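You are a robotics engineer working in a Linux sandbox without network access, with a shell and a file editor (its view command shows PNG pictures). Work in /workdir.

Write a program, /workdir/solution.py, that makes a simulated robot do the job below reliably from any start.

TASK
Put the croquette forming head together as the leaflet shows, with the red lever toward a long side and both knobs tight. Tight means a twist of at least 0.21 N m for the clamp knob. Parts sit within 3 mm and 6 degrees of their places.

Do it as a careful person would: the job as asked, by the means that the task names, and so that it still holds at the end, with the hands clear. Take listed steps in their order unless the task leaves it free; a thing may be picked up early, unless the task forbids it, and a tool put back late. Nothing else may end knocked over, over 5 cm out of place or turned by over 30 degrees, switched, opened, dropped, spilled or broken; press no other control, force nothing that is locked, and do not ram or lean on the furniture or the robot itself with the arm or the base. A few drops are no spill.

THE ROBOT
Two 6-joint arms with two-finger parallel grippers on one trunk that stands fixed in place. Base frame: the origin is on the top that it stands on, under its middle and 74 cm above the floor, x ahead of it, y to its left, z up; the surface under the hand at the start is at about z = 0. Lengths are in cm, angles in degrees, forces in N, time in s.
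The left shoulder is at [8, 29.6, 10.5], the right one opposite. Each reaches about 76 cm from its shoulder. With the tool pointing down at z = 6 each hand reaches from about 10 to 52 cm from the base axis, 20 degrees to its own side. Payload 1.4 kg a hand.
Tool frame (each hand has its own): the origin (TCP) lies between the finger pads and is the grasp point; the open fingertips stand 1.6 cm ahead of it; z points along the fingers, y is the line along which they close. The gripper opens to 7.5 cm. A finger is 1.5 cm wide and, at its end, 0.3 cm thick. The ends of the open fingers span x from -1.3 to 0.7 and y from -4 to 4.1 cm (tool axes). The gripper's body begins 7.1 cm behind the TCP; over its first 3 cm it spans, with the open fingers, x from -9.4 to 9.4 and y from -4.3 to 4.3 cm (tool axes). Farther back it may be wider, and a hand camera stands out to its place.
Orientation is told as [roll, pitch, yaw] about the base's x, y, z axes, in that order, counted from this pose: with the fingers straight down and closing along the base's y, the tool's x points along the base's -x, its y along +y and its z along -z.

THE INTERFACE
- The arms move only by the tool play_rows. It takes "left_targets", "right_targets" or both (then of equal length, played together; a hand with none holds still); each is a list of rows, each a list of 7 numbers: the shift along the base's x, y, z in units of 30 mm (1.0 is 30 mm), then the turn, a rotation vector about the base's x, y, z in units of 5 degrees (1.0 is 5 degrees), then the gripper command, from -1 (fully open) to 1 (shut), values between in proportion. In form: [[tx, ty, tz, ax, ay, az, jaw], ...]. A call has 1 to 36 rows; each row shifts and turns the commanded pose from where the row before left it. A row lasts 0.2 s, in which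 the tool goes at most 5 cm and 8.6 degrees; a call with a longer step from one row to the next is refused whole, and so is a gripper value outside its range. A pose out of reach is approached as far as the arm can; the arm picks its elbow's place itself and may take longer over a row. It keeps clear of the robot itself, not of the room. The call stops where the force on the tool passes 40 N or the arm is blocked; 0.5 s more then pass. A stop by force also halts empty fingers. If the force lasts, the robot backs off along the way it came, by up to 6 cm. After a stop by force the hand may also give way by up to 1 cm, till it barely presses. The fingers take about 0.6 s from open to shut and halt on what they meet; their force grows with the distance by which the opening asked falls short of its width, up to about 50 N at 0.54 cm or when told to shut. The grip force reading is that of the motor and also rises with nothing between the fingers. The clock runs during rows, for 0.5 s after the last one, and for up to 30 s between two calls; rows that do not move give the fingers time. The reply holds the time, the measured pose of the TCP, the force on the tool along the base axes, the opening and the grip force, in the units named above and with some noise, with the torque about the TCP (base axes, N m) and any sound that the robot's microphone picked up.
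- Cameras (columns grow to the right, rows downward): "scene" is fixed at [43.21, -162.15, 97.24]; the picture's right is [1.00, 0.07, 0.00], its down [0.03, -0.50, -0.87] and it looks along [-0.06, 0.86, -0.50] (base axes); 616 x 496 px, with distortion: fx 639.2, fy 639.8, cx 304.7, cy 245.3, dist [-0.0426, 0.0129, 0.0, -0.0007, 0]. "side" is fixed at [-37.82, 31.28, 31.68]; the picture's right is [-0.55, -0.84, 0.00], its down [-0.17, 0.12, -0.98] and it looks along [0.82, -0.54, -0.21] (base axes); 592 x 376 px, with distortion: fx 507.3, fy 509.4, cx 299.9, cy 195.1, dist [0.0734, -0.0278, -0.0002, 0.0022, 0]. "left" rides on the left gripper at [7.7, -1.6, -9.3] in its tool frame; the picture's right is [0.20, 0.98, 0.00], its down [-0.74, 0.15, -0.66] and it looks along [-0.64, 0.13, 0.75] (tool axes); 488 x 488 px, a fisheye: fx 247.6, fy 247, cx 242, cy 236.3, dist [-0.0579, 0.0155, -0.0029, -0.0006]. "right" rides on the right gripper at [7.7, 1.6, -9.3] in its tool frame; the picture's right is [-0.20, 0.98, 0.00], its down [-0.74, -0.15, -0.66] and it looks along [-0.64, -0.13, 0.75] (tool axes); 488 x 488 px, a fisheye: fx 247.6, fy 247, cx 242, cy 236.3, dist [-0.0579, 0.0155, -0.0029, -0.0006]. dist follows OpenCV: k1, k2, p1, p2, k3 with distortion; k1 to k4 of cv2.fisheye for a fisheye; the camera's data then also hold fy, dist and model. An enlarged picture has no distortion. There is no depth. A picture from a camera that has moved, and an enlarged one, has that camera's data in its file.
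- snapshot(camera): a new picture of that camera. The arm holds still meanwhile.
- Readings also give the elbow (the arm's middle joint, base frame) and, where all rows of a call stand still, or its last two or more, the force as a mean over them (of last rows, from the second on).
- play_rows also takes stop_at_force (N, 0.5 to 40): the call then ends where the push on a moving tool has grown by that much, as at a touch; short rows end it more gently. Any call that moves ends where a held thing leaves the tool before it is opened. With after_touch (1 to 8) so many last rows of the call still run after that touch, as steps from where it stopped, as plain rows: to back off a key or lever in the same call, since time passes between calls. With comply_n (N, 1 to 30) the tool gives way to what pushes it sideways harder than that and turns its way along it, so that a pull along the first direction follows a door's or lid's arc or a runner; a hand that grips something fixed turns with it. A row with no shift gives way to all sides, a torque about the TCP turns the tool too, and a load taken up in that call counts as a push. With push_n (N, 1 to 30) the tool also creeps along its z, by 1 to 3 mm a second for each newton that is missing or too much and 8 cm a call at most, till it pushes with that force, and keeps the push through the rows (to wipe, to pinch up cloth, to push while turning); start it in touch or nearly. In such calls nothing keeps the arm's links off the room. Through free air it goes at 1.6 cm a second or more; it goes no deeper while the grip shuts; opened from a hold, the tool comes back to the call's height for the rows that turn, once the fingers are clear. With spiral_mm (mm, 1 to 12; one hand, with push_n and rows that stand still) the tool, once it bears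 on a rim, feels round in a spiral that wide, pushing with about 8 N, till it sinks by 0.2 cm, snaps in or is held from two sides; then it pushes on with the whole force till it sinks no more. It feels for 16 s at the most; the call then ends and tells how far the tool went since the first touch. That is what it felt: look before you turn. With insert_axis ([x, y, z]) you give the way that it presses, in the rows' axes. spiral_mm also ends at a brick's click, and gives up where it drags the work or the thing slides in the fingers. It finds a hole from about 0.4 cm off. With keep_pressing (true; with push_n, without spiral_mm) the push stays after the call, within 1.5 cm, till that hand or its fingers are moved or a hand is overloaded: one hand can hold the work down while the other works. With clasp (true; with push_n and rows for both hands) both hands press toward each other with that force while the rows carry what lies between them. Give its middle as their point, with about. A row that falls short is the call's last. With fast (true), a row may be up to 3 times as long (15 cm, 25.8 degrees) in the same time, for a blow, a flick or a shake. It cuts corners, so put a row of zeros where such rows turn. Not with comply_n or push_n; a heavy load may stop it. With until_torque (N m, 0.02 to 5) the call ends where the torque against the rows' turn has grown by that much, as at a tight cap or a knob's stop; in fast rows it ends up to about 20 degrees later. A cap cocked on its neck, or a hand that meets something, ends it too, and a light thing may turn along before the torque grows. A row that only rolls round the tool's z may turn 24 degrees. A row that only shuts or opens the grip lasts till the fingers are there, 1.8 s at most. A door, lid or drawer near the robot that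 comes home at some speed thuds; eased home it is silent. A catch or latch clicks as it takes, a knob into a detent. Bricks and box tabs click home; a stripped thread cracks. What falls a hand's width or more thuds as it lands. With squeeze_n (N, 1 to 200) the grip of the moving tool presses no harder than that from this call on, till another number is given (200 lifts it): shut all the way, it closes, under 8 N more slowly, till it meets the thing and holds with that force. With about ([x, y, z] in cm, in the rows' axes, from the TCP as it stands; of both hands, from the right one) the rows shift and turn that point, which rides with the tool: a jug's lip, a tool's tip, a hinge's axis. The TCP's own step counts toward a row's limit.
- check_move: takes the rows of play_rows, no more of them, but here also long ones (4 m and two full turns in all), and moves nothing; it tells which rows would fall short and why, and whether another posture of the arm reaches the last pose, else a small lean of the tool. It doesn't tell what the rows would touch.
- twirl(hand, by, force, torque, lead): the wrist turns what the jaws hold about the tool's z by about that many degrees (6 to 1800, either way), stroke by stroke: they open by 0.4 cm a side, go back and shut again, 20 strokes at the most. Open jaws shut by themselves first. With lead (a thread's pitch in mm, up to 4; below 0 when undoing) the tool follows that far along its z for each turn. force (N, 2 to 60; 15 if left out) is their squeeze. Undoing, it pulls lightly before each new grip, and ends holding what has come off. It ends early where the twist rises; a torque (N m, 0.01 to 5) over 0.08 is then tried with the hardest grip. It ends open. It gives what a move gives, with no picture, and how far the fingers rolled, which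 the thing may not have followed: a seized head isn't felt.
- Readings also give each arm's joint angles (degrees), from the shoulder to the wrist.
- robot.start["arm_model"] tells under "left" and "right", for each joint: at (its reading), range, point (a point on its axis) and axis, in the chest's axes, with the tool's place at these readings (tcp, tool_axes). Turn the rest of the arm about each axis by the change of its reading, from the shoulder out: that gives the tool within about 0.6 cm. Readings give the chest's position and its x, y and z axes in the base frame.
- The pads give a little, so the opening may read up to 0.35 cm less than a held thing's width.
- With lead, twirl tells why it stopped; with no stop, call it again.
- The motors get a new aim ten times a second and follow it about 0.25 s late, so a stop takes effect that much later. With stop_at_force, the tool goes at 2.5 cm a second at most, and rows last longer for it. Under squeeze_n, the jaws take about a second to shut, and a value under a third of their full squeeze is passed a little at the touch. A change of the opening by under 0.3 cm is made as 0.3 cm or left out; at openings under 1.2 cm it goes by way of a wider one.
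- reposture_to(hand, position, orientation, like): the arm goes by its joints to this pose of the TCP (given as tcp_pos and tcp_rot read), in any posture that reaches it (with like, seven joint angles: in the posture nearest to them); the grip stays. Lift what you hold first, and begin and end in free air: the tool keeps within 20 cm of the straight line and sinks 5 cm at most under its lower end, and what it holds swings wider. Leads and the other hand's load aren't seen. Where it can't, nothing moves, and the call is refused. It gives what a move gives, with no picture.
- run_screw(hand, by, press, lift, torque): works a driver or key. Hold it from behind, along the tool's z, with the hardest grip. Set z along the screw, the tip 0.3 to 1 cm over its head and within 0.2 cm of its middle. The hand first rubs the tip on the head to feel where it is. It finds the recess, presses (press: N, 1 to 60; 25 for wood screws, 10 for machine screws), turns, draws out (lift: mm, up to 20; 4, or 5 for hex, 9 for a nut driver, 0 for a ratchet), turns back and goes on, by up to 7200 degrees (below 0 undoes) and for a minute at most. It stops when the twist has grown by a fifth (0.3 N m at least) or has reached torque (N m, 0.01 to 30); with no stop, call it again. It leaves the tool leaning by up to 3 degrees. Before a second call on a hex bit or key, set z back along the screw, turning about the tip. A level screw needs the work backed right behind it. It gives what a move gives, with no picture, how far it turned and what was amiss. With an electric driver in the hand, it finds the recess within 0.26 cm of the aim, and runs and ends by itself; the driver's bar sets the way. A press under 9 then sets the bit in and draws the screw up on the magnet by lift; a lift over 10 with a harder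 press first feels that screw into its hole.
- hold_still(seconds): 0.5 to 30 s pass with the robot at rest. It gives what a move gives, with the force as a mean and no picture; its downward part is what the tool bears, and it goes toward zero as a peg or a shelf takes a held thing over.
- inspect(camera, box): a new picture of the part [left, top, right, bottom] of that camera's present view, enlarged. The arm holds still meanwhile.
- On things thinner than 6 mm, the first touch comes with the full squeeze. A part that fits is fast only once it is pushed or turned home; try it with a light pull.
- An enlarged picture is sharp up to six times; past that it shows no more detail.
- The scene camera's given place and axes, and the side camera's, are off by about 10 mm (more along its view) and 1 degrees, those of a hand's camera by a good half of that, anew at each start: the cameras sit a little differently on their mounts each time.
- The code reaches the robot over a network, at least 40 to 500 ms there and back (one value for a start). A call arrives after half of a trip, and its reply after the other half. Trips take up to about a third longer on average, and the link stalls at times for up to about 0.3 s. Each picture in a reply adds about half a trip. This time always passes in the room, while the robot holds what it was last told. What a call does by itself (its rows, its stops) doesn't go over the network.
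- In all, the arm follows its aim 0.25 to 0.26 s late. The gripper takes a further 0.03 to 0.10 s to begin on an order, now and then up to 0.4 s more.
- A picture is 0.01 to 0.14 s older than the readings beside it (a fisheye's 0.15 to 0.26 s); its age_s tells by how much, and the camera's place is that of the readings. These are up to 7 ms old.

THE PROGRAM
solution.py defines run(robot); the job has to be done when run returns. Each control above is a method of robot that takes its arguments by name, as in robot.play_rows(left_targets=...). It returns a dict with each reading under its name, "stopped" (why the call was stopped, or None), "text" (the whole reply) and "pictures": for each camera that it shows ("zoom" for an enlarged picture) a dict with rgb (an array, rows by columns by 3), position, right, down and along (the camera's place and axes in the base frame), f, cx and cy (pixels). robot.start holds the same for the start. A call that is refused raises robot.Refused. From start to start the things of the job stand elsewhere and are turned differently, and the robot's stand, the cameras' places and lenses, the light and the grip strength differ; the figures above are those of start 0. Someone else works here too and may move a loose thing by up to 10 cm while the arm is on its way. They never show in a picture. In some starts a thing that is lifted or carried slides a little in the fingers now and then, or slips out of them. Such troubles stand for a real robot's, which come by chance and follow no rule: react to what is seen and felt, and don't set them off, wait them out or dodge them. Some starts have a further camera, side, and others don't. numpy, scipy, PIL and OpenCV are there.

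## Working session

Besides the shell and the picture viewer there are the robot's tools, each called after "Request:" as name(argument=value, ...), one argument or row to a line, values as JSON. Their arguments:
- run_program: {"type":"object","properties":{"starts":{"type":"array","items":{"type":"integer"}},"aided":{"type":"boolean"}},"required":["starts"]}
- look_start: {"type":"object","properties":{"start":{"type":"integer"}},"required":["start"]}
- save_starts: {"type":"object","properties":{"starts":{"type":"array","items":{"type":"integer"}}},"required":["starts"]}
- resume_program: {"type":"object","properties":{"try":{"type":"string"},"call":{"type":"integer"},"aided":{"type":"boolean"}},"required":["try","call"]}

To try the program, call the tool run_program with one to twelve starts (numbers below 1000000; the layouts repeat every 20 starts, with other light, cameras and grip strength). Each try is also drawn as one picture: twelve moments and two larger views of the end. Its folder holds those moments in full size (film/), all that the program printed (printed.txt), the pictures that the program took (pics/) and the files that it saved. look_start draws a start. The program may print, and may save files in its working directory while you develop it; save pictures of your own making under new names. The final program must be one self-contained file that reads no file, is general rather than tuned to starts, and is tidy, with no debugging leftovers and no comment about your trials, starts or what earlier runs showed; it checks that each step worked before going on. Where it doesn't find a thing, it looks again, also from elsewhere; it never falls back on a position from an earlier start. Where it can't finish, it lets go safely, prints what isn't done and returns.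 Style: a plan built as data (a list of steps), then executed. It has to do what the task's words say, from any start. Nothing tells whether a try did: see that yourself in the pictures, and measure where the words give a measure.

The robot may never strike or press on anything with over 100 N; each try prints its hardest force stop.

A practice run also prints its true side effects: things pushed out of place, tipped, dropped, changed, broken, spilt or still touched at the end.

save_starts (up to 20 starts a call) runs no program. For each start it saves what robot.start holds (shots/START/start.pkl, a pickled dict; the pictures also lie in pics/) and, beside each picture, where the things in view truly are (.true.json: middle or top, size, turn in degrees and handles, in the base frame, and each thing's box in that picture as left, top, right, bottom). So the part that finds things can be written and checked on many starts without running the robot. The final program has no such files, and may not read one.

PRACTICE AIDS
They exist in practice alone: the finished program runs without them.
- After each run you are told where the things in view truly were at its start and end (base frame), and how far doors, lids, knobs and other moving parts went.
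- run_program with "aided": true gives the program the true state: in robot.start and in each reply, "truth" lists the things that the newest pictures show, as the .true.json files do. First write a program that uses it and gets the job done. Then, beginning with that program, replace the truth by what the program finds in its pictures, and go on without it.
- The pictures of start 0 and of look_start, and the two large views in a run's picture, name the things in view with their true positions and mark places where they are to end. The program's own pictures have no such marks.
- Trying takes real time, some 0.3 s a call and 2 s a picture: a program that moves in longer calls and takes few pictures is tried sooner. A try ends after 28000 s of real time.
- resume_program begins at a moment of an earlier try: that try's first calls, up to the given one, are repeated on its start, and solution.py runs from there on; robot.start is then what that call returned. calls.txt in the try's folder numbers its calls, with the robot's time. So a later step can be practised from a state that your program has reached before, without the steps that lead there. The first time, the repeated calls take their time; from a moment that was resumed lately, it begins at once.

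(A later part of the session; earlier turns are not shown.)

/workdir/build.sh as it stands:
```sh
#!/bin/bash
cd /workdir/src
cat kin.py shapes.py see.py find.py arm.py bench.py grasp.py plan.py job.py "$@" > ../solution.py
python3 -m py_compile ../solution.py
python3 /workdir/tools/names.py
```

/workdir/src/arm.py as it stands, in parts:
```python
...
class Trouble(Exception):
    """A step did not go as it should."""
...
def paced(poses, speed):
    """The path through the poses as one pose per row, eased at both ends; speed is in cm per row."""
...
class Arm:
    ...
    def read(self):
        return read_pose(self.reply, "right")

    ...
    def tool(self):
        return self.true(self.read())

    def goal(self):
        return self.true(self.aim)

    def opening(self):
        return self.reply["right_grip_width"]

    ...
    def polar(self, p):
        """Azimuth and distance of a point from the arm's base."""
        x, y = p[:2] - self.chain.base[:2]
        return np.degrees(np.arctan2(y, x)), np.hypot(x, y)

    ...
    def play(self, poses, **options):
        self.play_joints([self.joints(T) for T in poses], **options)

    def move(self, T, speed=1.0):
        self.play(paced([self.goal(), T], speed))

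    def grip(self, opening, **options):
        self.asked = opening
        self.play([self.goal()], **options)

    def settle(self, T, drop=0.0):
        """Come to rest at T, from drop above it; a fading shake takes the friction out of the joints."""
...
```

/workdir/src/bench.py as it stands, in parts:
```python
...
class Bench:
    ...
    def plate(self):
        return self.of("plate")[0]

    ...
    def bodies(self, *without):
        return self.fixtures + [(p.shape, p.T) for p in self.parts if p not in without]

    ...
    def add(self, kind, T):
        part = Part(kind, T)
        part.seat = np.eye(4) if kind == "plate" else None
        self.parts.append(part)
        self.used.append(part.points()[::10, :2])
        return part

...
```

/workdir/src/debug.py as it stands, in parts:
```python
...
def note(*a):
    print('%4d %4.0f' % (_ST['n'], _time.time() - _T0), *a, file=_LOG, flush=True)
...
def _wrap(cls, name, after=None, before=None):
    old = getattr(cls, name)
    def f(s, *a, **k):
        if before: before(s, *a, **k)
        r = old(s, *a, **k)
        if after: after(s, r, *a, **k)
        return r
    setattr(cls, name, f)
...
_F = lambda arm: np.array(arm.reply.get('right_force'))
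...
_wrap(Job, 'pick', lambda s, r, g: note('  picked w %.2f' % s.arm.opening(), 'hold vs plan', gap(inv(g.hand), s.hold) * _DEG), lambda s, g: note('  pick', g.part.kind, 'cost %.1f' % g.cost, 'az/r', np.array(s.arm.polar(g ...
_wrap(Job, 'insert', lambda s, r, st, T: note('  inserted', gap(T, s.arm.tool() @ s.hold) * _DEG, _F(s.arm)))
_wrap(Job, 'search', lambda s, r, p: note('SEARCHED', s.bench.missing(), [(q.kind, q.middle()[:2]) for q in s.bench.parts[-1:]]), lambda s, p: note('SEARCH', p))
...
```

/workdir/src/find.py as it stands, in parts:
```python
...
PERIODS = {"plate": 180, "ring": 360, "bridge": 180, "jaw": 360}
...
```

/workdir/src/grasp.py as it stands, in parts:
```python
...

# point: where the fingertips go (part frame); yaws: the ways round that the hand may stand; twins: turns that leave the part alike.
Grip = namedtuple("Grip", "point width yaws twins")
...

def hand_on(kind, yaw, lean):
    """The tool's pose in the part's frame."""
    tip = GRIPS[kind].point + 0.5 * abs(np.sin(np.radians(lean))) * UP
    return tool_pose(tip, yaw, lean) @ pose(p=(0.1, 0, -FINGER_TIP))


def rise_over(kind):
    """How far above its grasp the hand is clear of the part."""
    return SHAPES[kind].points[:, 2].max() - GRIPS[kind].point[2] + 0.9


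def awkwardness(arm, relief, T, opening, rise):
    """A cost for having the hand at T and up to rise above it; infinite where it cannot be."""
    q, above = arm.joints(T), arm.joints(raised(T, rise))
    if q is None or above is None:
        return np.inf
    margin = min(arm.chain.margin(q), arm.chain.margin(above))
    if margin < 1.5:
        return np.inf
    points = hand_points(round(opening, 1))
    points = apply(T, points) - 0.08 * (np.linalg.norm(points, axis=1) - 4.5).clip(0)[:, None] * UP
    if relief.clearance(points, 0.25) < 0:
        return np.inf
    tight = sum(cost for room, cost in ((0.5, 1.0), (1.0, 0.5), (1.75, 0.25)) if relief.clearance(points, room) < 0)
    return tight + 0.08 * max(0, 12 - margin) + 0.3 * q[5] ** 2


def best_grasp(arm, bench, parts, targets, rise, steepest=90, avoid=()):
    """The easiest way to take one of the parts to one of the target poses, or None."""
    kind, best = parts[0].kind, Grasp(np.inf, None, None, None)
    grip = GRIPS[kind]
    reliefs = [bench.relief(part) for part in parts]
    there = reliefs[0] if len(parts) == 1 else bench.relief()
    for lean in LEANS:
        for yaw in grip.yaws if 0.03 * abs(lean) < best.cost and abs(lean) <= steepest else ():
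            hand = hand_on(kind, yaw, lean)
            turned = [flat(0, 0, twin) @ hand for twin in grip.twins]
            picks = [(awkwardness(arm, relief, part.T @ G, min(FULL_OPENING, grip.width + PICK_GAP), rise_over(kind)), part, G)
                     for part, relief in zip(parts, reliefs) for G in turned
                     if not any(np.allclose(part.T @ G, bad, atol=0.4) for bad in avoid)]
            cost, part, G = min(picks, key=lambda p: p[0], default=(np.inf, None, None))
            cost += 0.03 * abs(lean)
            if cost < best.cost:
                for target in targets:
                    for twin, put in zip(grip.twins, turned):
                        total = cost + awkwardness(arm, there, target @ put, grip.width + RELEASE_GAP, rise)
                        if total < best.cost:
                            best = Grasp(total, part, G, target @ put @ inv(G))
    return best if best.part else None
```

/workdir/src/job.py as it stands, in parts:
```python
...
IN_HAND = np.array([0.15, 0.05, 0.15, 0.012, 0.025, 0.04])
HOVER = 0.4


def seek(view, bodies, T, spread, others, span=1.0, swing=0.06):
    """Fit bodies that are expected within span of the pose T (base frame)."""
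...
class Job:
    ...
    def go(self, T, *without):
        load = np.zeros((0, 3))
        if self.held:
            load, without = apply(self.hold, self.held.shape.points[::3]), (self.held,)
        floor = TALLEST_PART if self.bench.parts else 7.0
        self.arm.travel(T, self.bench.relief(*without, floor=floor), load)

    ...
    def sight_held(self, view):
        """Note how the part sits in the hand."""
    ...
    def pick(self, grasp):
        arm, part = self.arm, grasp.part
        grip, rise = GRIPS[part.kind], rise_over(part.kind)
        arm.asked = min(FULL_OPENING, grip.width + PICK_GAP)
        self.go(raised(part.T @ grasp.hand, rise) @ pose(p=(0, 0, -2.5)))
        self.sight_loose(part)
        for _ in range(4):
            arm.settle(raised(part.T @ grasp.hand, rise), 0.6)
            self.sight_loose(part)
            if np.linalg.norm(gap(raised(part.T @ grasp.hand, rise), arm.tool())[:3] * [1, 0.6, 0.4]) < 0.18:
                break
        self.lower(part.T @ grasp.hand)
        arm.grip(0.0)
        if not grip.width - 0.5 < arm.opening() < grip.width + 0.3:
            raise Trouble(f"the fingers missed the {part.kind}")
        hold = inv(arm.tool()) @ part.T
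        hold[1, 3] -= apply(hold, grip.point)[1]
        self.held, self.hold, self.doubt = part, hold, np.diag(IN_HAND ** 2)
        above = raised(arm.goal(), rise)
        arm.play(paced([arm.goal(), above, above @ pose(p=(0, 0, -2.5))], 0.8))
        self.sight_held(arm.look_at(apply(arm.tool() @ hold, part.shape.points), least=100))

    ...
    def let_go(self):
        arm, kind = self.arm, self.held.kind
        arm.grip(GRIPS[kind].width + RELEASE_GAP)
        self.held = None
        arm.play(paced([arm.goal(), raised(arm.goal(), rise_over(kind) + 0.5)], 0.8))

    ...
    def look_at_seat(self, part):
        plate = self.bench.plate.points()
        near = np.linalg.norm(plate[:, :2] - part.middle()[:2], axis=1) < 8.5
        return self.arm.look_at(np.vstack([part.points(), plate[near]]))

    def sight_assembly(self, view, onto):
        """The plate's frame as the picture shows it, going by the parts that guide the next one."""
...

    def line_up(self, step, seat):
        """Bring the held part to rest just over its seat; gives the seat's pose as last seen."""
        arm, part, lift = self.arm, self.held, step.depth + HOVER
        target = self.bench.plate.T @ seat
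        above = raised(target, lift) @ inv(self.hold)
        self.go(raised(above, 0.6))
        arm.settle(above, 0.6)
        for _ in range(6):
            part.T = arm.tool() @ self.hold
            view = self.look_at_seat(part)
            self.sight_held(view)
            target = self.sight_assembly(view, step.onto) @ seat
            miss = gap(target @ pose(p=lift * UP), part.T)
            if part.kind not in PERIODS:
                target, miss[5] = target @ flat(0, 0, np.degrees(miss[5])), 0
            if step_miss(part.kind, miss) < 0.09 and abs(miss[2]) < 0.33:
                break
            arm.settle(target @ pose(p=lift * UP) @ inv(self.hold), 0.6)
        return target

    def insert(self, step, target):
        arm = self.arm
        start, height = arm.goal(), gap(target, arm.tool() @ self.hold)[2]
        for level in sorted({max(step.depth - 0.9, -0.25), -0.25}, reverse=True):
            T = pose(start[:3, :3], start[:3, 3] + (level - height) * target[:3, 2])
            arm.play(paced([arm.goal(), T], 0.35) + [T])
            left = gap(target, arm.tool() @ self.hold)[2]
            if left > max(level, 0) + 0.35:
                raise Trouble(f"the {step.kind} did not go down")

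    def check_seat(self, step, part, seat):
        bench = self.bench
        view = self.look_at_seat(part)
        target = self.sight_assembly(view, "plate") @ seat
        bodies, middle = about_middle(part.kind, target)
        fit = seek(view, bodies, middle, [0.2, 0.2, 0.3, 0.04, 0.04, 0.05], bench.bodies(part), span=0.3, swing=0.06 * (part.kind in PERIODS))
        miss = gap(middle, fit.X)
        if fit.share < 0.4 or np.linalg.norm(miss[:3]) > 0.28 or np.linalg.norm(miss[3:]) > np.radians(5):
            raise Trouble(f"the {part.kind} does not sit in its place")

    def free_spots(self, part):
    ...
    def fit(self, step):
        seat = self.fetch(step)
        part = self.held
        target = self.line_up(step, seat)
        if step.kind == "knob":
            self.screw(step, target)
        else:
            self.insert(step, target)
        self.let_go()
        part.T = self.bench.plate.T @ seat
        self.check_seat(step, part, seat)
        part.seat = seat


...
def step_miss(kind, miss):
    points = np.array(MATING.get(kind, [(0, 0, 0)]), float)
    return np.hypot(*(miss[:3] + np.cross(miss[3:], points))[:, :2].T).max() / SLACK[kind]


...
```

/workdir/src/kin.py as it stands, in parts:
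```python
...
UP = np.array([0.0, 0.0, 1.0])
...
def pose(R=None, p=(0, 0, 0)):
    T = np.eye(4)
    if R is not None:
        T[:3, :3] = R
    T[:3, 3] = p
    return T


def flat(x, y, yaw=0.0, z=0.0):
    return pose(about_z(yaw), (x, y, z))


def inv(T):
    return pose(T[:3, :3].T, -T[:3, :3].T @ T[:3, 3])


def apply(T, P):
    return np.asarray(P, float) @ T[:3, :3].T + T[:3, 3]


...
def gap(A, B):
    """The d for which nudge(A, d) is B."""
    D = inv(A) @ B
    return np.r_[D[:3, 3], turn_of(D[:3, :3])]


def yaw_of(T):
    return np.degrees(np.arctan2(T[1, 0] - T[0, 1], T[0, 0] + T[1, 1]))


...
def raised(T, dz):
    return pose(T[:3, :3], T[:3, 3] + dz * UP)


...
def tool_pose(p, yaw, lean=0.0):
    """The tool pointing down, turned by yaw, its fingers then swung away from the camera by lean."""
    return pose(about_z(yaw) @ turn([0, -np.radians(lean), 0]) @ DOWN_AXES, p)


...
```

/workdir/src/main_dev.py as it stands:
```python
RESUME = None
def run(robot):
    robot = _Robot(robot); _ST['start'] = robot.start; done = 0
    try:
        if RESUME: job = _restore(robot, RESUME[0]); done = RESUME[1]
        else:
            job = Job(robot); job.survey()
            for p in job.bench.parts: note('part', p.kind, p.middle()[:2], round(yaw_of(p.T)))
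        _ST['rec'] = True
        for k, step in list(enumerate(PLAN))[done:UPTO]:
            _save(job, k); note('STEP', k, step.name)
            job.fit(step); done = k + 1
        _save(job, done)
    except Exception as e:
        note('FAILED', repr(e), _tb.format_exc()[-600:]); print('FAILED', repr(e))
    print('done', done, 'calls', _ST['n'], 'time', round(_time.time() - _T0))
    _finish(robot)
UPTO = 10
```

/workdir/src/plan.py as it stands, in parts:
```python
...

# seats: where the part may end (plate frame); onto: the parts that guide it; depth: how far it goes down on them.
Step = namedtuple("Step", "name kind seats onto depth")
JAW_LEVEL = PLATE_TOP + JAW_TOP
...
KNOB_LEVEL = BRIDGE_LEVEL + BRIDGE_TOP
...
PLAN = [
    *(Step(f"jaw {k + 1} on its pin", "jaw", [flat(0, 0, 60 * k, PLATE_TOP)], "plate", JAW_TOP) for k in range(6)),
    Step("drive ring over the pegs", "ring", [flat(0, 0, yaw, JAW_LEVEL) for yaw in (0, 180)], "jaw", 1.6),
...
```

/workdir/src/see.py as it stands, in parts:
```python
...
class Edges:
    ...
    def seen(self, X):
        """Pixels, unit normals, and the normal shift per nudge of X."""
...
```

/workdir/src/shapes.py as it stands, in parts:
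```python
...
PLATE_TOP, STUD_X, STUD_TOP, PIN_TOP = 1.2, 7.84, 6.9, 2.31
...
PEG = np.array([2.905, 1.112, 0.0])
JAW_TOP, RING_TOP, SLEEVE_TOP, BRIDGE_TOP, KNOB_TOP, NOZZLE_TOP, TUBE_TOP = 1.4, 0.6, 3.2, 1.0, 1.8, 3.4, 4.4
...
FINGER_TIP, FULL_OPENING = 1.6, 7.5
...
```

View /tmp/a.png

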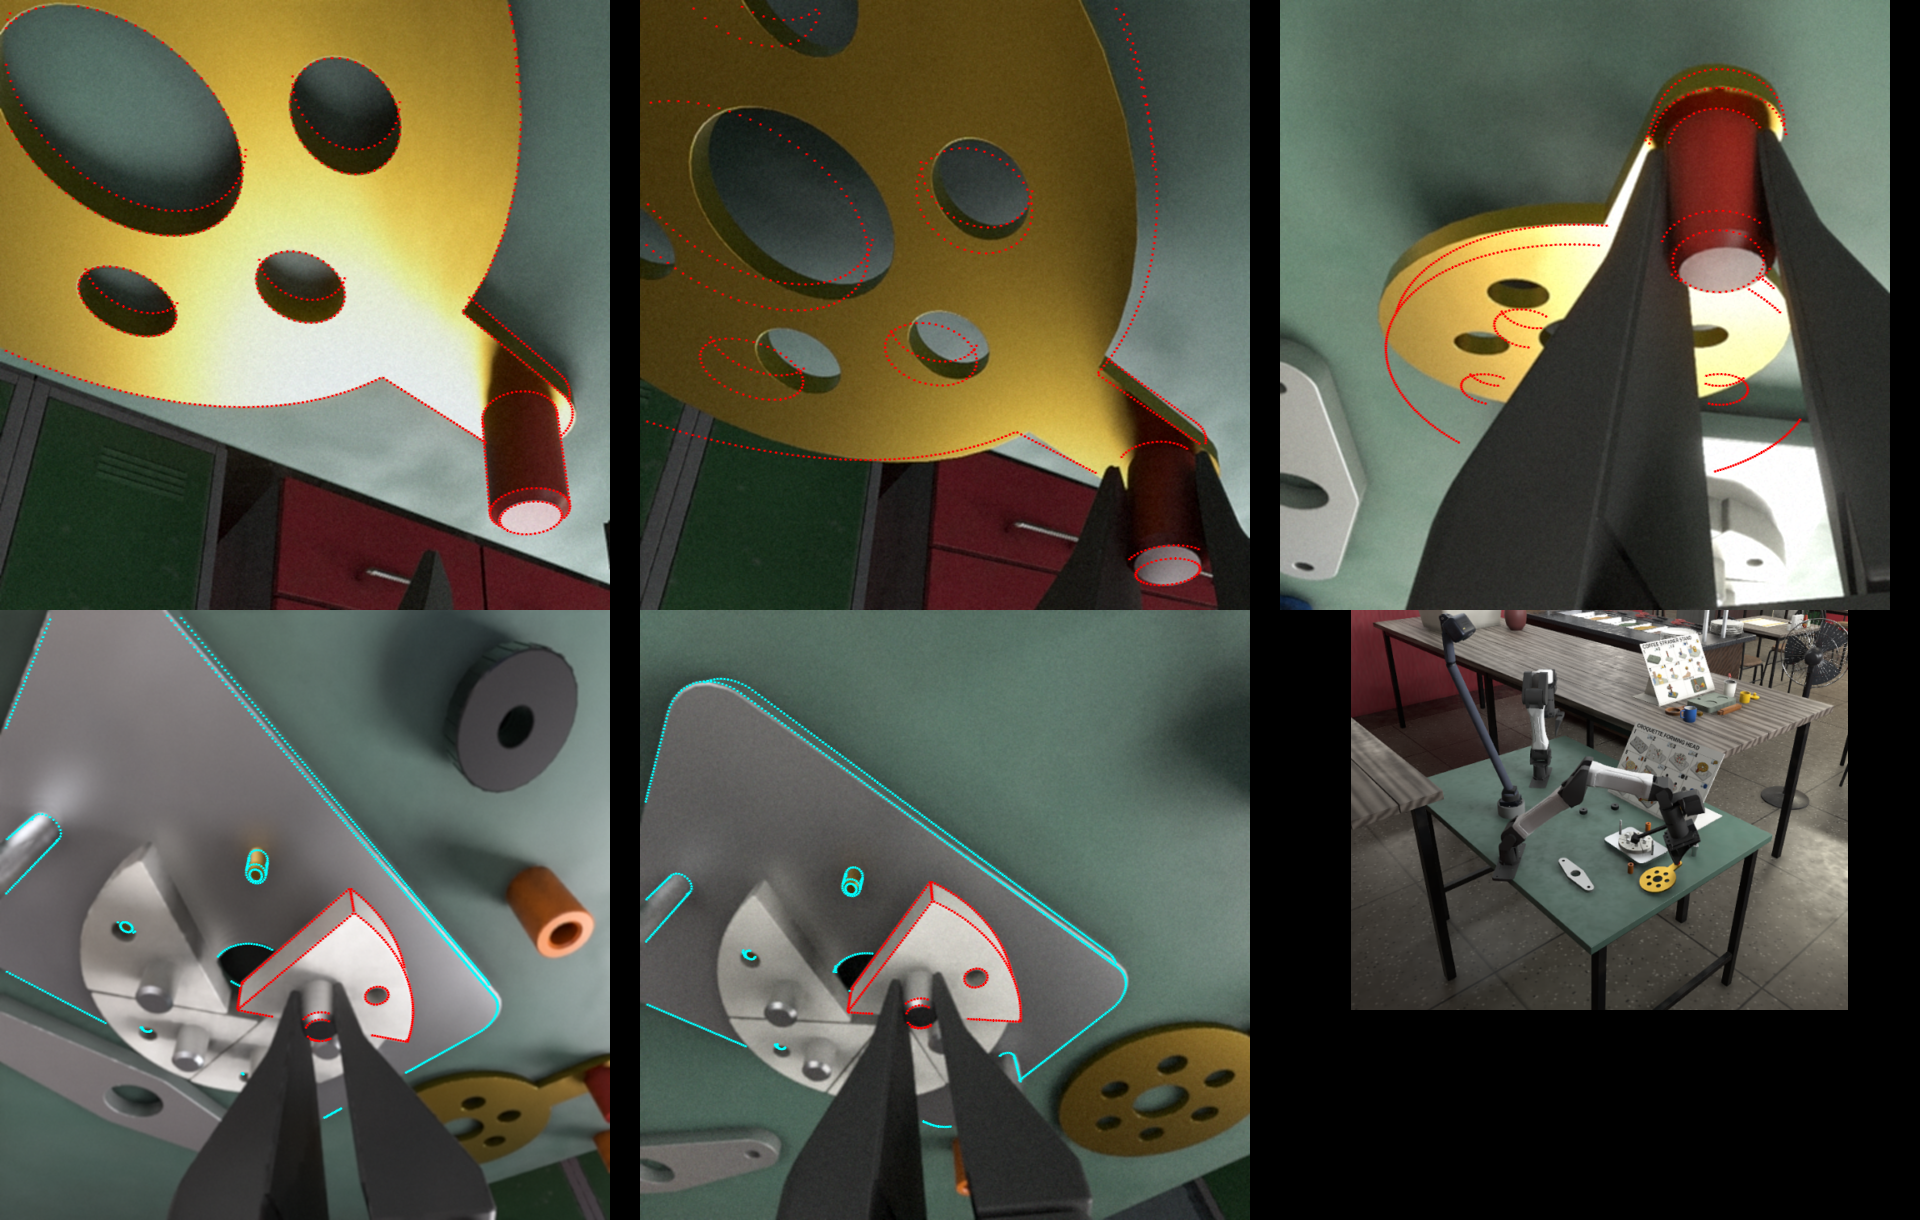

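```bash
cd /workdir && python3 - <<'E'
s=open('src/grasp.py').read()
old=s[s.index("# point: where"):s.index("LEANS =")]
s=s.replace(old,'''# ways: where the fingertips go and how the hand is turned (part frame); twins: turns that leave the part alike;
# rise: how far above its grasp the hand is clear of the part.
Grip = namedtuple("Grip", "ways width twins rise")
ALL_ROUND = range(0, 360, 15)
GRIPS = {
    "jaw": Grip([((PEG[0], PEG[1], 1.6), yaw) for yaw in ALL_ROUND], 1.2, [0], 2.3),
    "ring": Grip([((*polar(3.47, a), 0.03), a + side) for a in range(-45, 226, 15) for side in (90, -90)], 4.2, [0], 1.6),
    "bridge": Grip([((0, 0, 0.12), 0)], 5.5, [0, 180], 1.8),
    "sleeve": Grip([((0, 0, 1.7), 0)], 1.8, ALL_ROUND, 2.4),
    "knob": Grip([((0, 0, 0.5), 0)], 2.9, ALL_ROUND, 2.2),
    "nozzle": Grip([((0, 0, 1.8), 0)], 4.0, ALL_ROUND, 2.5),
    "tube": Grip([((0, 0, 3.2), 0)], 2.4, ALL_ROUND, 2.1),
}
GRIP_POINT = np.array([-0.1, 0.0, FINGER_TIP])
''')
old=s[s.index("def hand_on"):s.index("def awkwardness")]
s=s.replace(old,'''def hand_on(way, lean):
    """The tool's pose in the part's frame."""
    point, yaw = way
    return tool_pose(point + 0.45 * abs(np.sin(np.radians(lean))) * UP, yaw, lean) @ pose(p=-GRIP_POINT)


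''')
s=s.replace("for yaw in grip.yaws if","for way in grip.ways if").replace("hand_on(kind, yaw, lean)","hand_on(way, lean)").replace("rise_over(kind)","grip.rise")
s=s.replace("- 0.08 * (np.linalg.norm(points, axis=1) - 4.5).clip(0)[:, None] * UP","+ (0.15 - 0.09 * (np.linalg.norm(points, axis=1) - 3.5).clip(0))[:, None] * UP")
open('src/grasp.py','w').write(s)

j=open('src/job.py').read()
j=j.replace("grip, rise = GRIPS[part.kind], rise_over(part.kind)","grip, rise = GRIPS[part.kind], GRIPS[part.kind].rise").replace("rise_over(kind) + 0.5","GRIPS[kind].rise + 0.5")
j=j.replace("hold[1, 3] -= apply(hold, grip.point)[1]","hold[1, 3] -= apply(hold @ grasp.hand, GRIP_POINT)[1]")
old=j[j.index("    def line_up"):j.index("    def check_seat")]
j=j.replace(old,'''    def line_up(self, step, seat):
        """Bring the held part to rest just over the seat; gives the seat's pose as last seen."""
        arm, part, lift = self.arm, self.held, pose(p=(step.depth + HOVER) * UP)
        target = self.bench.plate.T @ seat
        for look in range(7):
            if look:
                arm.settle(target @ lift @ inv(self.hold), 0.6)
            part.T = arm.tool() @ self.hold
            view = self.look_at_seat(part)
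            self.sight_held(view)
            target = self.sight_assembly(view, step.onto) @ seat
            miss = gap(target @ lift, part.T)
            if part.kind not in PERIODS:
                target, miss[5] = target @ flat(0, 0, np.degrees(miss[5])), 0
            if look and step_miss(part.kind, miss) < 0.07 + 0.01 * look and abs(miss[2]) < 0.3:
                break
        return target

    def sink(self, target, level):
        """Move the held part straight down to that level above the target; gives the level that it reached."""
        arm = self.arm
        T = arm.goal()
        T[:3, 3] += (level - gap(target, arm.tool() @ self.hold)[2]) * target[:3, 2]
        arm.play(paced([arm.goal(), T], 0.4) + [T])
        return gap(target, arm.tool() @ self.hold)[2]

    def enter(self, step, seat):
        """Get the held part started on its guides, trying a little to each side if it lands on them."""
        arm = self.arm
        self.go(raised(self.bench.plate.T @ seat, step.depth + HOVER + 1.0) @ inv(self.hold))
        for aside in PROBES:
            target = self.line_up(step, seat @ pose(p=np.add(step.bias, aside)))
            above = arm.goal()
            level = step.depth - (0.95 if step.kind == "jaw" else 0.7)
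            if step.kind == "knob" or self.sink(target, level) < level + 0.35:
                return target
            arm.move(raised(above, 0.8))
        raise Trouble(f"the {step.kind} does not go on")

    def insert(self, step, target):
        if self.sink(target, -0.25) > 0.35:
            raise Trouble(f"the {step.kind} did not go down")

''')
j=j.replace("        target = self.line_up(step, seat)\n        if step.kind","        if step.kind == \"knob\":\n            seat = self.wind_back(step, seat)\n        target = self.enter(step, seat)\n        if step.kind")
j=j.replace("HOVER = 0.4\n","HOVER = 0.4\nPROBES = [(0, 0, 0)] * 2 + [(*polar(r, a), 0) for r, turns in ((0.08, (0, 180, 90, 270)), (0.15, (45, 225, 135, 315))) for a in turns]\n")
open('src/job.py','w').write(j)

p=open('src/plan.py').read()
p=p.replace('''how far it goes down on them.
Step = namedtuple("Step", "name kind seats onto depth")''','''how far it goes down on them;
# bias: how far to one side it starts, to keep off its neighbours.
Step = namedtuple("Step", "name kind seats onto depth bias", defaults=[(0, 0, 0)])
JAW_BIASES = [(0, 0, 0)] + [(0.03, 0.06, 0)] * 4 + [(0.07, 0.015, 0)]''')
p=p.replace('"plate", JAW_TOP) for k in range(6)),','"plate", JAW_TOP, bias)\n      for k, bias in enumerate(JAW_BIASES)),')
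open('src/plan.py','w').write(p)
d=open('src/debug.py').read()
d=d.replace("_wrap(Job, 'insert', lambda s, r, st, T: note('  inserted', gap(T, s.arm.tool() @ s.hold) * _DEG, _F(s.arm)))","_wrap(Job, 'sink', lambda s, r, T, level: note('  sink to %.2f' % level, 'BLOCKED' * int(r > max(level, 0) + .35), gap(T, s.arm.tool() @ s.hold) * _DEG, _F(s.arm)))")
open('src/debug.py','w').write(d)
E
cat > src/exp8.py <<'E'

def _range(self, step, target, hand):
    relief = self.bench.relief(*[self.held] * bool(self.held))
    ok = lambda a: np.isfinite(awkwardness(self.arm, relief, target @ flat(0, 0, a) @ hand, 3.7, step.depth + 1.2))
    hi = lo = 0
    while hi < 90 and ok(hi + 10): hi += 10
    while lo > -90 and ok(lo - 10): lo -= 10
    return hi, lo
def wind_back(self, step, seat):
    hi, lo = _range(self, step, self.bench.plate.T @ seat, inv(self.hold)); self.stroke = hi - lo; note('range', hi, lo)
    return seat @ flat(0, 0, hi)
def screw(self, step, target):
    arm = self.arm; hand = inv(self.hold); S = self.stroke; part = self.held
    def st(tag, a, z):
        r = arm.reply; note('  ', tag, 'want', a, round(z, 2), 'at', gap(target @ flat(0, 0, a), arm.tool() @ inv(hand)) * _DEG, 'F', _F(arm), 'M', np.array(r['right_ft_torque']), 'w', arm.opening(), r['right_finger_force'])
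    def swing(a0, a1, z0, z1, **k):
        n = 2 + int(abs(a1 - a0) / 10)
        arm.play(paced([target @ flat(0, 0, a, z) @ hand for a, z in zip(np.linspace(a0, a1, n), np.linspace(z0, z1, n))], 3) + [target @ flat(0, 0, a1, z1) @ hand], **k)
    z = self.sink(target, step.depth - 0.7); st('touch', 0, z)
    swing(0, -S, z - .3, z - .4); st('stroke', -S, z)
    z = gap(target, arm.tool() @ self.hold)[2]
    swing(-S, -S, z - .3, z + .7); st('pull', -S, z + .7)
    swing(-S, -S, z + .7, z - .3); st('back', -S, z)
    for k in range(26):
        arm.grip(3.8); swing(-S, 0, z, z)
        view = self.look_at_seat(part); seat = self.sight_assembly(view, 'plate') @ flat(*(inv(self.bench.plate.T) @ target)[:2, 3].round(0) / 8 * STUD_X, 0, KNOB_LEVEL)
        f = seek(view, [(part.shape, np.eye(4))], raised(seat, z), [.05, .05, .3, .02, .02, .1], self.bench.bodies(part), span=.1, swing=0)
        g = gap(seat, f.X); note('KNOB', k, 'turned', (k + 1) * S, g * _DEG, 'plate', self.bench.plate.T[:2, 3], round(yaw_of(self.bench.plate.T), 1))
        if f.share > .4: z = max(g[2], 0)
        arm.grip(0.0, squeeze_n=SQ)
        swing(0, -S, z, z - .05); st('stroke', -S, z)
        if abs(arm.reply['right_ft_torque'][2]) > .3 and z < .1: break
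    arm.grip(3.8, squeeze_n=200)
Job.wind_back, Job.screw = wind_back, screw
SQ = 12
UPTO = 11
E
./build.sh debug.py main_dev.py exp8.py; python3 tools/t14.py | sed 's/j\S* \S* //g' | cut -c1-120
```

```text
0 3s r:7/7>25 0.5 s:7/-3>-3 1.0 s:14/0>7 1.4 b:7/34>58 0.8 k:7/1>-3 0.5 k:14/3>-7 0.7 n[43/46 1.5]:7/0>1 0.2 t[43/-38 1.
1 2s r:7/10>22 0.6 s:0/-3>-4 0.9 s:14/-26>19 1.3 b:0/18>53 0.3 k:0/4>-4 0.3 k:7/6>4 0.5 n[38/-8 1.4]:7/0>-1 0.2 t:7/18>-
2 2s r:14/10>32 0.8 s:7/0>19 1.0 s:7/2>24 1.0 b:0/-28>76 0.9 k:14/-4>5 0.7 k:19/-25>-3 0.9 n[43/0 1.3]:0/0>-6 0.1 t:7/-3
3 2s r:14/22>-53 1.0 s:19/-5>-5 1.4 s:25/0>-4 1.5 b:7/38>-39 0.7 k:19/-5>-5 0.9 k:25/-24>-4 1.3 n:7/-3>3 0.4 t:14/0>3 0.
4 2s r:19/3>7 1.4 s:7/-1>6 1.0 s:14/-4>5 1.2 b:7/-36>40 0.5 k:0/17>5 0.3 k:14/1>5 0.7 n:25/-4>-2 0.8 t:19/-1>-2 0.6
5 1s r:14/-14>10 0.7 s:0/5>-13 0.9 s:25/1>4 1.5 b:0/11>69 0.5 k:0/-13>0 0.3 k:14/16>4 0.7 n:25/8>1 0.8 t:25/-3>1 0.8
6 2s r:14/-2>-49 0.9 s:7/-4>3 1.0 s:14/-6>11 1.2 b:0/-31>61 0.5 k:0/5>3 0.4 k[43/-36 1.4]:7/0>-2 0.6 n:7/-1>6 0.2 t:19/-
7 3s 0.7 r[32/2 1.0]:14/22>-9 0.7 s:7/-1>18 1.0 s:19/-6>1 1.4 b:11/35>-116 2.8 k:7/-4>3 0.5 k:14/0>1 0.7 n[47/32 1.8]:7/
8 2s r:19/16>37 1.0 s:14/2>4 1.2 s:19/-5>18 1.5 b:19/42>56 1.1 k:7/0>4 0.5 k:FAIL(r68,23 spots) n:14/-1>-3 0.4 t:19/-3>-
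9 2s r:19/-14>-5 0.9 s:7/0>-4 1.0 s:14/-4>20 1.2 b:0/53>54 0.9 k:0/-3>-3 0.5 k:19/4>6 0.9 n[38/-42 1.3]:7/0>0 0.2 t:19/5
10 2s r:25/-19>2 1.1 s:7/5>5 1.0 s:14/-2>27 1.2 b:0/43>62 0.5 k:19/2>5 0.9 k:19/7>-2 0.9 n:7/0>-6 0.2 t:14/-3>-6 0.4
11 2s r:7/19>35 0.6 s:7/6>7 1.0 s:14/33>-28 1.3 b:0/59>65 1.6 k:7/-3>-6 0.5 k[32/-48 1.3]:7/0>1 0.5 n:7/-6>-3 0.2 t:14/-
12 2s r:7/16>24 0.5 s:0/3>-2 0.9 s:14/4>6 1.2 b:0/-66>55 0.7 k:19/-7>-2 0.9 k:19/-48>6 1.1 n[38/-8 1.4]:7/0>0 0.2 t:11/3
13 2s r:25/24>48 1.3 s:7/4>9 1.0 s:14/-5>17 1.2 b:0/20>67 0.5 k:14/18>-4 0.7 k:19/-22>2 0.9 n:7/0>-1 0.2 t:14/3>-1 0.4
14 2s r:14/-11>17 0.7 s:7/0>-5 1.0 s:7/3>-12 1.2 b:0/3>66 0.4 k:14/-3>-5 0.7 k:19/-16>2 0.9 n[43/41 1.5]:7/0>-2 0.2 t:19
15 2s 1.9 r:14/-11>-1 0.7 s:14/16>-1 1.2 s[43/3 1.3]:14/0>10 1.2 b:0/32>43 0.7 k:0/-2>-1 0.3 k:14/-34>-4 1.0 n:7/5>3 0.2
16 2s r:14/-19>15 0.7 s:7/0>2 1.0 s[43/-15 1.4]:7/0>-18 1.0 b:0/2>74 0.5 k:7/-6>2 0.5 k:7/31>-4 0.6 n[32/-4 1.2]:7/0>5 0
17 2s r[32/6 1.0]:14/-10>7 0.7 s:0/-3>-1 0.9 s:7/6>6 1.1 b:24/-106>-101 4.5 k:0/6>-1 0.3 k:25/16>7 1.1 n:14/0>1 0.4 t:7/
18 2s r:19/6>-66 1.3 s:0/2>22 0.8 s:7/0>17 1.0 b:24/-107>-104 3.6 k:7/-6>-4 0.5 k:25/0>3 1.0 n:25/1>-2 0.9 t[43/2 1.3]:7
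19 2s r:14/-6>19 0.7 s:7/6>11 1.0 s:14/5>18 1.2 b:0/-49>69 0.7 k:0/-5>-2 0.4 k:14/5>4 0.7 n[32/-6 1.2]:7/0>0 0.2 t:14/7>
```

Request:
run_program(
  starts=[0,4,15,17],
  aided=true,
)

```text
start 0: the program ran to its end; ended at 371 s after 189 calls; force stops 0; side effects: fh ring is still touched; picture: runs/015_start0/film.png
truly, at the start (base frame, cm): forming head plate middle [46.4, -19.6, 3.6], turned -47.0 degrees; iris jaw middle [26.9, -16.0, 1.5], turned -10.0 degrees; iris jaw middle [22.2, 13.5, 1.5], turned -157.0 degrees; iris jaw middle [34.5, -26.8, 1.5], turned -51.0 degrees; iris jaw middle [19.4, -24.0, 1.5], turned -50.0 degrees; iris jaw middle [37.2, -5.9, 1.5], turned -114.0 degrees; iris jaw middle [17.6, 3.3, 1.5], turned 127.0 degrees; drive ring middle [55.5, -37.0, 1.7], turned 128.0 degrees; bridge plate middle [28.1, -36.5, 0.5], turned -54.0 degrees; dough nozzle middle [63.2, -17.0, 1.7], turned -35.0 degrees; filling tube middle [65.5, -22.4, 2.2], turned -57.0 degrees; spacer sleeve middle [50.6, -8.5, 1.6], turned -139.0 degrees; spacer sleeve middle [44.9, -33.3, 1.6], turned 29.0 degrees; clamp knob middle [38.4, 5.9, 0.9], turned 59.0 degrees; clamp knob middle [26.8, 1.6, 0.9], turned 175.0 degrees; forming head leaflet middle [56.6, 11.5, 13.3], turned -44.0 degrees
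truly, at the end (base frame, cm): forming head plate middle [46.0, -16.2, 3.6], turned -32.0 degrees; iris jaw middle [49.0, -17.2, 3.1], turned -32.0 degrees; iris jaw middle [45.2, -13.3, 3.1], turned 87.0 degrees; iris jaw middle [46.7, -19.3, 3.1], turned -93.0 degrees; iris jaw middle [48.2, -14.1, 3.1], turned 27.0 degrees; iris jaw middle [43.8, -18.4, 3.1], turned -152.0 degrees; iris jaw middle [43.0, -15.4, 3.1], turned 148.0 degrees; drive ring middle [50.6, -23.6, 6.7], turned 126.0 degrees; bridge plate middle [28.1, -36.5, 0.5], turned -54.0 degrees; dough nozzle middle [63.2, -17.0, 1.7], turned -35.0 degrees; filling tube middle [65.5, -22.4, 2.2], turned -57.0 degrees; spacer sleeve middle [50.6, -8.5, 1.6], turned -139.0 degrees; spacer sleeve middle [44.9, -33.3, 1.6], turned 29.0 degrees; clamp knob middle [38.4, 5.9, 0.9], turned 59.0 degrees; clamp knob middle [26.8, 1.6, 0.9], turned 175.0 degrees; forming head leaflet middle [56.6, 11.5, 13.3], turned -44.0 degrees
FAILED Trouble('the base plate is not where it was')
done 6 calls 189 time 659

start 4: the program ran to its end; ended at 500 s after 257 calls; force stops 0; side effects: fh spacer1 is still touched; fh spacer1 does not stay where it was left; picture: runs/015_start4/film.png
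truly, at the start (base frame, cm): forming head plate middle [45.2, -30.2, 3.6], turned -43.0 degrees; iris jaw middle [29.5, -3.8, 1.5], turned 144.0 degrees; iris jaw middle [35.9, 1.5, 1.5], turned 52.0 degrees; iris jaw middle [25.1, -10.3, 1.5], turned 133.0 degrees; iris jaw middle [28.2, -22.9, 1.5], turned 39.0 degrees; iris jaw middle [33.7, -15.7, 1.5], turned -124.0 degrees; iris jaw middle [42.2, -4.8, 1.5], turned 151.0 degrees; drive ring middle [61.3, -39.9, 1.7], turned 131.0 degrees; bridge plate middle [27.0, -43.6, 0.5], turned 7.0 degrees; dough nozzle middle [61.3, -24.3, 1.7], turned -49.0 degrees; filling tube middle [56.1, -19.1, 2.2], turned -61.0 degrees; spacer sleeve middle [48.4, -44.7, 1.6], turned -179.0 degrees; spacer sleeve middle [41.6, -55.5, 1.6], turned 146.0 degrees; clamp knob middle [23.6, -27.9, 0.9], turned 165.0 degrees; clamp knob middle [46.3, -12.2, 0.9], turned 172.0 degrees; forming head leaflet middle [61.7, 2.1, 13.3], turned -45.0 degrees
truly, at the end (base frame, cm): forming head plate middle [45.2, -30.1, 3.6], turned -43.0 degrees; iris jaw middle [42.4, -28.8, 3.1], turned 138.0 degrees; iris jaw middle [45.4, -33.3, 3.1], turned -102.0 degrees; iris jaw middle [47.8, -28.4, 3.1], turned 17.0 degrees; iris jaw middle [48.0, -31.6, 3.1], turned -42.0 degrees; iris jaw middle [42.6, -31.9, 3.1], turned -162.0 degrees; iris jaw middle [44.9, -27.0, 3.1], turned 77.0 degrees; drive ring middle [46.7, -28.6, 4.7], turned 137.0 degrees; bridge plate middle [27.0, -43.6, 0.5], turned 7.0 degrees; dough nozzle middle [61.3, -24.3, 1.7], turned -49.0 degrees; filling tube middle [56.1, -19.1, 2.2], turned -61.0 degrees; spacer sleeve middle [51.0, -35.4, 3.2], turned -177.0 degrees; spacer sleeve middle [39.4, -24.9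, 4.4], turned 148.0 degrees; clamp knob middle [23.6, -27.9, 0.9], turned 165.0 degrees; clamp knob middle [54.7, -16.2, 0.9], turned 173.0 degrees; forming head leaflet middle [61.7, 2.1, 13.3], turned -45.0 degrees
FAILED Trouble('the sleeve did not go down')
done 8 calls 257 time 959

start 15: the program ran to its end; ended at 421 s after 210 calls; force stops 0; side effects: none; picture: runs/015_start15/film.png
truly, at the start (base frame, cm): forming head plate middle [43.6, -24.4, 3.6], turned -40.0 degrees; iris jaw middle [26.4, -42.5, 1.5], turned -179.0 degrees; iris jaw middle [14.4, -2.0, 1.5], turned 19.0 degrees; iris jaw middle [25.8, -23.5, 1.5], turned -139.0 degrees; iris jaw middle [14.1, -25.0, 1.5], turned 54.0 degrees; iris jaw middle [39.2, -3.4, 1.5], turned -169.0 degrees; iris jaw middle [28.7, -15.1, 1.5], turned -148.0 degrees; drive ring middle [58.3, -35.4, 1.7], turned 135.0 degrees; bridge plate middle [36.6, -34.2, 0.5], turned -45.0 degrees; dough nozzle middle [47.3, -9.8, 1.7], turned -25.0 degrees; filling tube middle [25.2, -8.4, 2.2], turned -133.0 degrees; spacer sleeve middle [53.9, -20.7, 1.6], turned -21.0 degrees; spacer sleeve middle [68.1, -38.1, 1.6], turned -116.0 degrees; clamp knob middle [50.5, -15.8, 0.9], turned -22.0 degrees; clamp knob middle [45.1, -44.8, 0.9], turned -153.0 degrees; forming head leaflet middle [54.0, 8.1, 13.3], turned -44.0 degrees
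truly, at the end (base frame, cm): forming head plate middle [42.2, -22.6, 3.6], turned -37.0 degrees; iris jaw middle [39.9, -24.6, 3.1], turned -157.0 degrees; iris jaw middle [42.8, -25.7, 3.1], turned -97.0 degrees; iris jaw middle [45.2, -23.8, 3.1], turned -37.0 degrees; iris jaw middle [41.7, -19.5, 3.1], turned 83.0 degrees; iris jaw middle [44.6, -20.7, 3.1], turned 23.0 degrees; iris jaw middle [39.4, -21.5, 3.1], turned 144.0 degrees; drive ring middle [59.2, -30.3, 1.7], turned 121.0 degrees; bridge plate middle [36.6, -34.2, 0.5], turned -45.0 degrees; dough nozzle middle [47.3, -9.8, 1.7], turned -25.0 degrees; filling tube middle [25.2, -8.4, 2.2], turned -133.0 degrees; spacer sleeve middle [53.9, -20.7, 1.6], turned -21.0 degrees; spacer sleeve middle [68.1, -38.1, 1.6], turned -116.0 degrees; clamp knob middle [50.5, -15.8, 0.9], turned -22.0 degrees; clamp knob middle [45.1, -44.8, 0.9], turned -153.0 degrees; forming head leaflet middle [54.0, 8.1, 13.3], turned -44.0 degrees
FAILED Trouble('the arm stopped (stopped in row 12 (right hand): the held thing left the tool; the commanded pose is now the measured one)')
done 6 calls 210 time 749

start 17: the program ran to its end; ended at 342 s after 174 calls; force stops 0; side effects: none; picture: runs/015_start17/film.png
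truly, at the start (base frame, cm): forming head plate middle [42.2, -23.0, 3.6], turned -51.0 degrees; iris jaw middle [29.9, -47.2, 1.5], turned 11.0 degrees; iris jaw middle [17.6, -34.4, 1.5], turned -22.0 degrees; iris jaw middle [12.2, -17.5, 1.5], turned -114.0 degrees; iris jaw middle [24.0, -7.5, 1.5], turned -85.0 degrees; iris jaw middle [36.9, -2.1, 1.5], turned -29.0 degrees; iris jaw middle [29.1, 4.2, 1.5], turned 78.0 degrees; drive ring middle [63.2, -28.0, 1.7], turned -45.0 degrees; bridge plate middle [31.0, -29.5, 0.5], turned -48.0 degrees; dough nozzle middle [49.0, -8.9, 1.7], turned -138.0 degrees; filling tube middle [42.7, -7.0, 2.2], turned 33.0 degrees; spacer sleeve middle [39.9, -42.5, 1.6], turned 108.0 degrees; spacer sleeve middle [31.8, -39.7, 1.6], turned 43.0 degrees; clamp knob middle [20.3, 7.1, 0.9], turned -58.0 degrees; clamp knob middle [58.2, -15.1, 0.9], turned 44.0 degrees; forming head leaflet middle [53.7, 9.8, 13.3], turned -45.0 degrees
truly, at the end (base frame, cm): forming head plate middle [42.2, -23.0, 3.6], turned -51.0 degrees; iris jaw middle [39.6, -21.3, 3.1], turned 130.0 degrees; iris jaw middle [17.6, -34.4, 1.5], turned -22.0 degrees; iris jaw middle [45.0, -21.6, 3.1], turned 9.0 degrees; iris jaw middle [39.3, -24.4, 3.1], turned -171.0 degrees; iris jaw middle [41.9, -26.1, 3.1], turned -110.0 degrees; iris jaw middle [44.8, -24.8, 3.1], turned -51.0 degrees; drive ring middle [63.2, -28.0, 1.7], turned -45.0 degrees; bridge plate middle [31.0, -29.5, 0.5], turned -48.0 degrees; dough nozzle middle [49.0, -8.9, 1.7], turned -138.0 degrees; filling tube middle [42.7, -7.0, 2.2], turned 33.0 degrees; spacer sleeve middle [39.9, -42.5, 1.6], turned 108.0 degrees; spacer sleeve middle [31.8, -39.7, 1.6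], turned 43.0 degrees; clamp knob middle [20.3, 7.1, 0.9], turned -58.0 degrees; clamp knob middle [58.2, -15.1, 0.9], turned 44.0 degrees; forming head leaflet middle [53.7, 9.8, 13.3], turned -45.0 degrees
FAILED Trouble('no clear way')
done 5 calls 174 time 599
```

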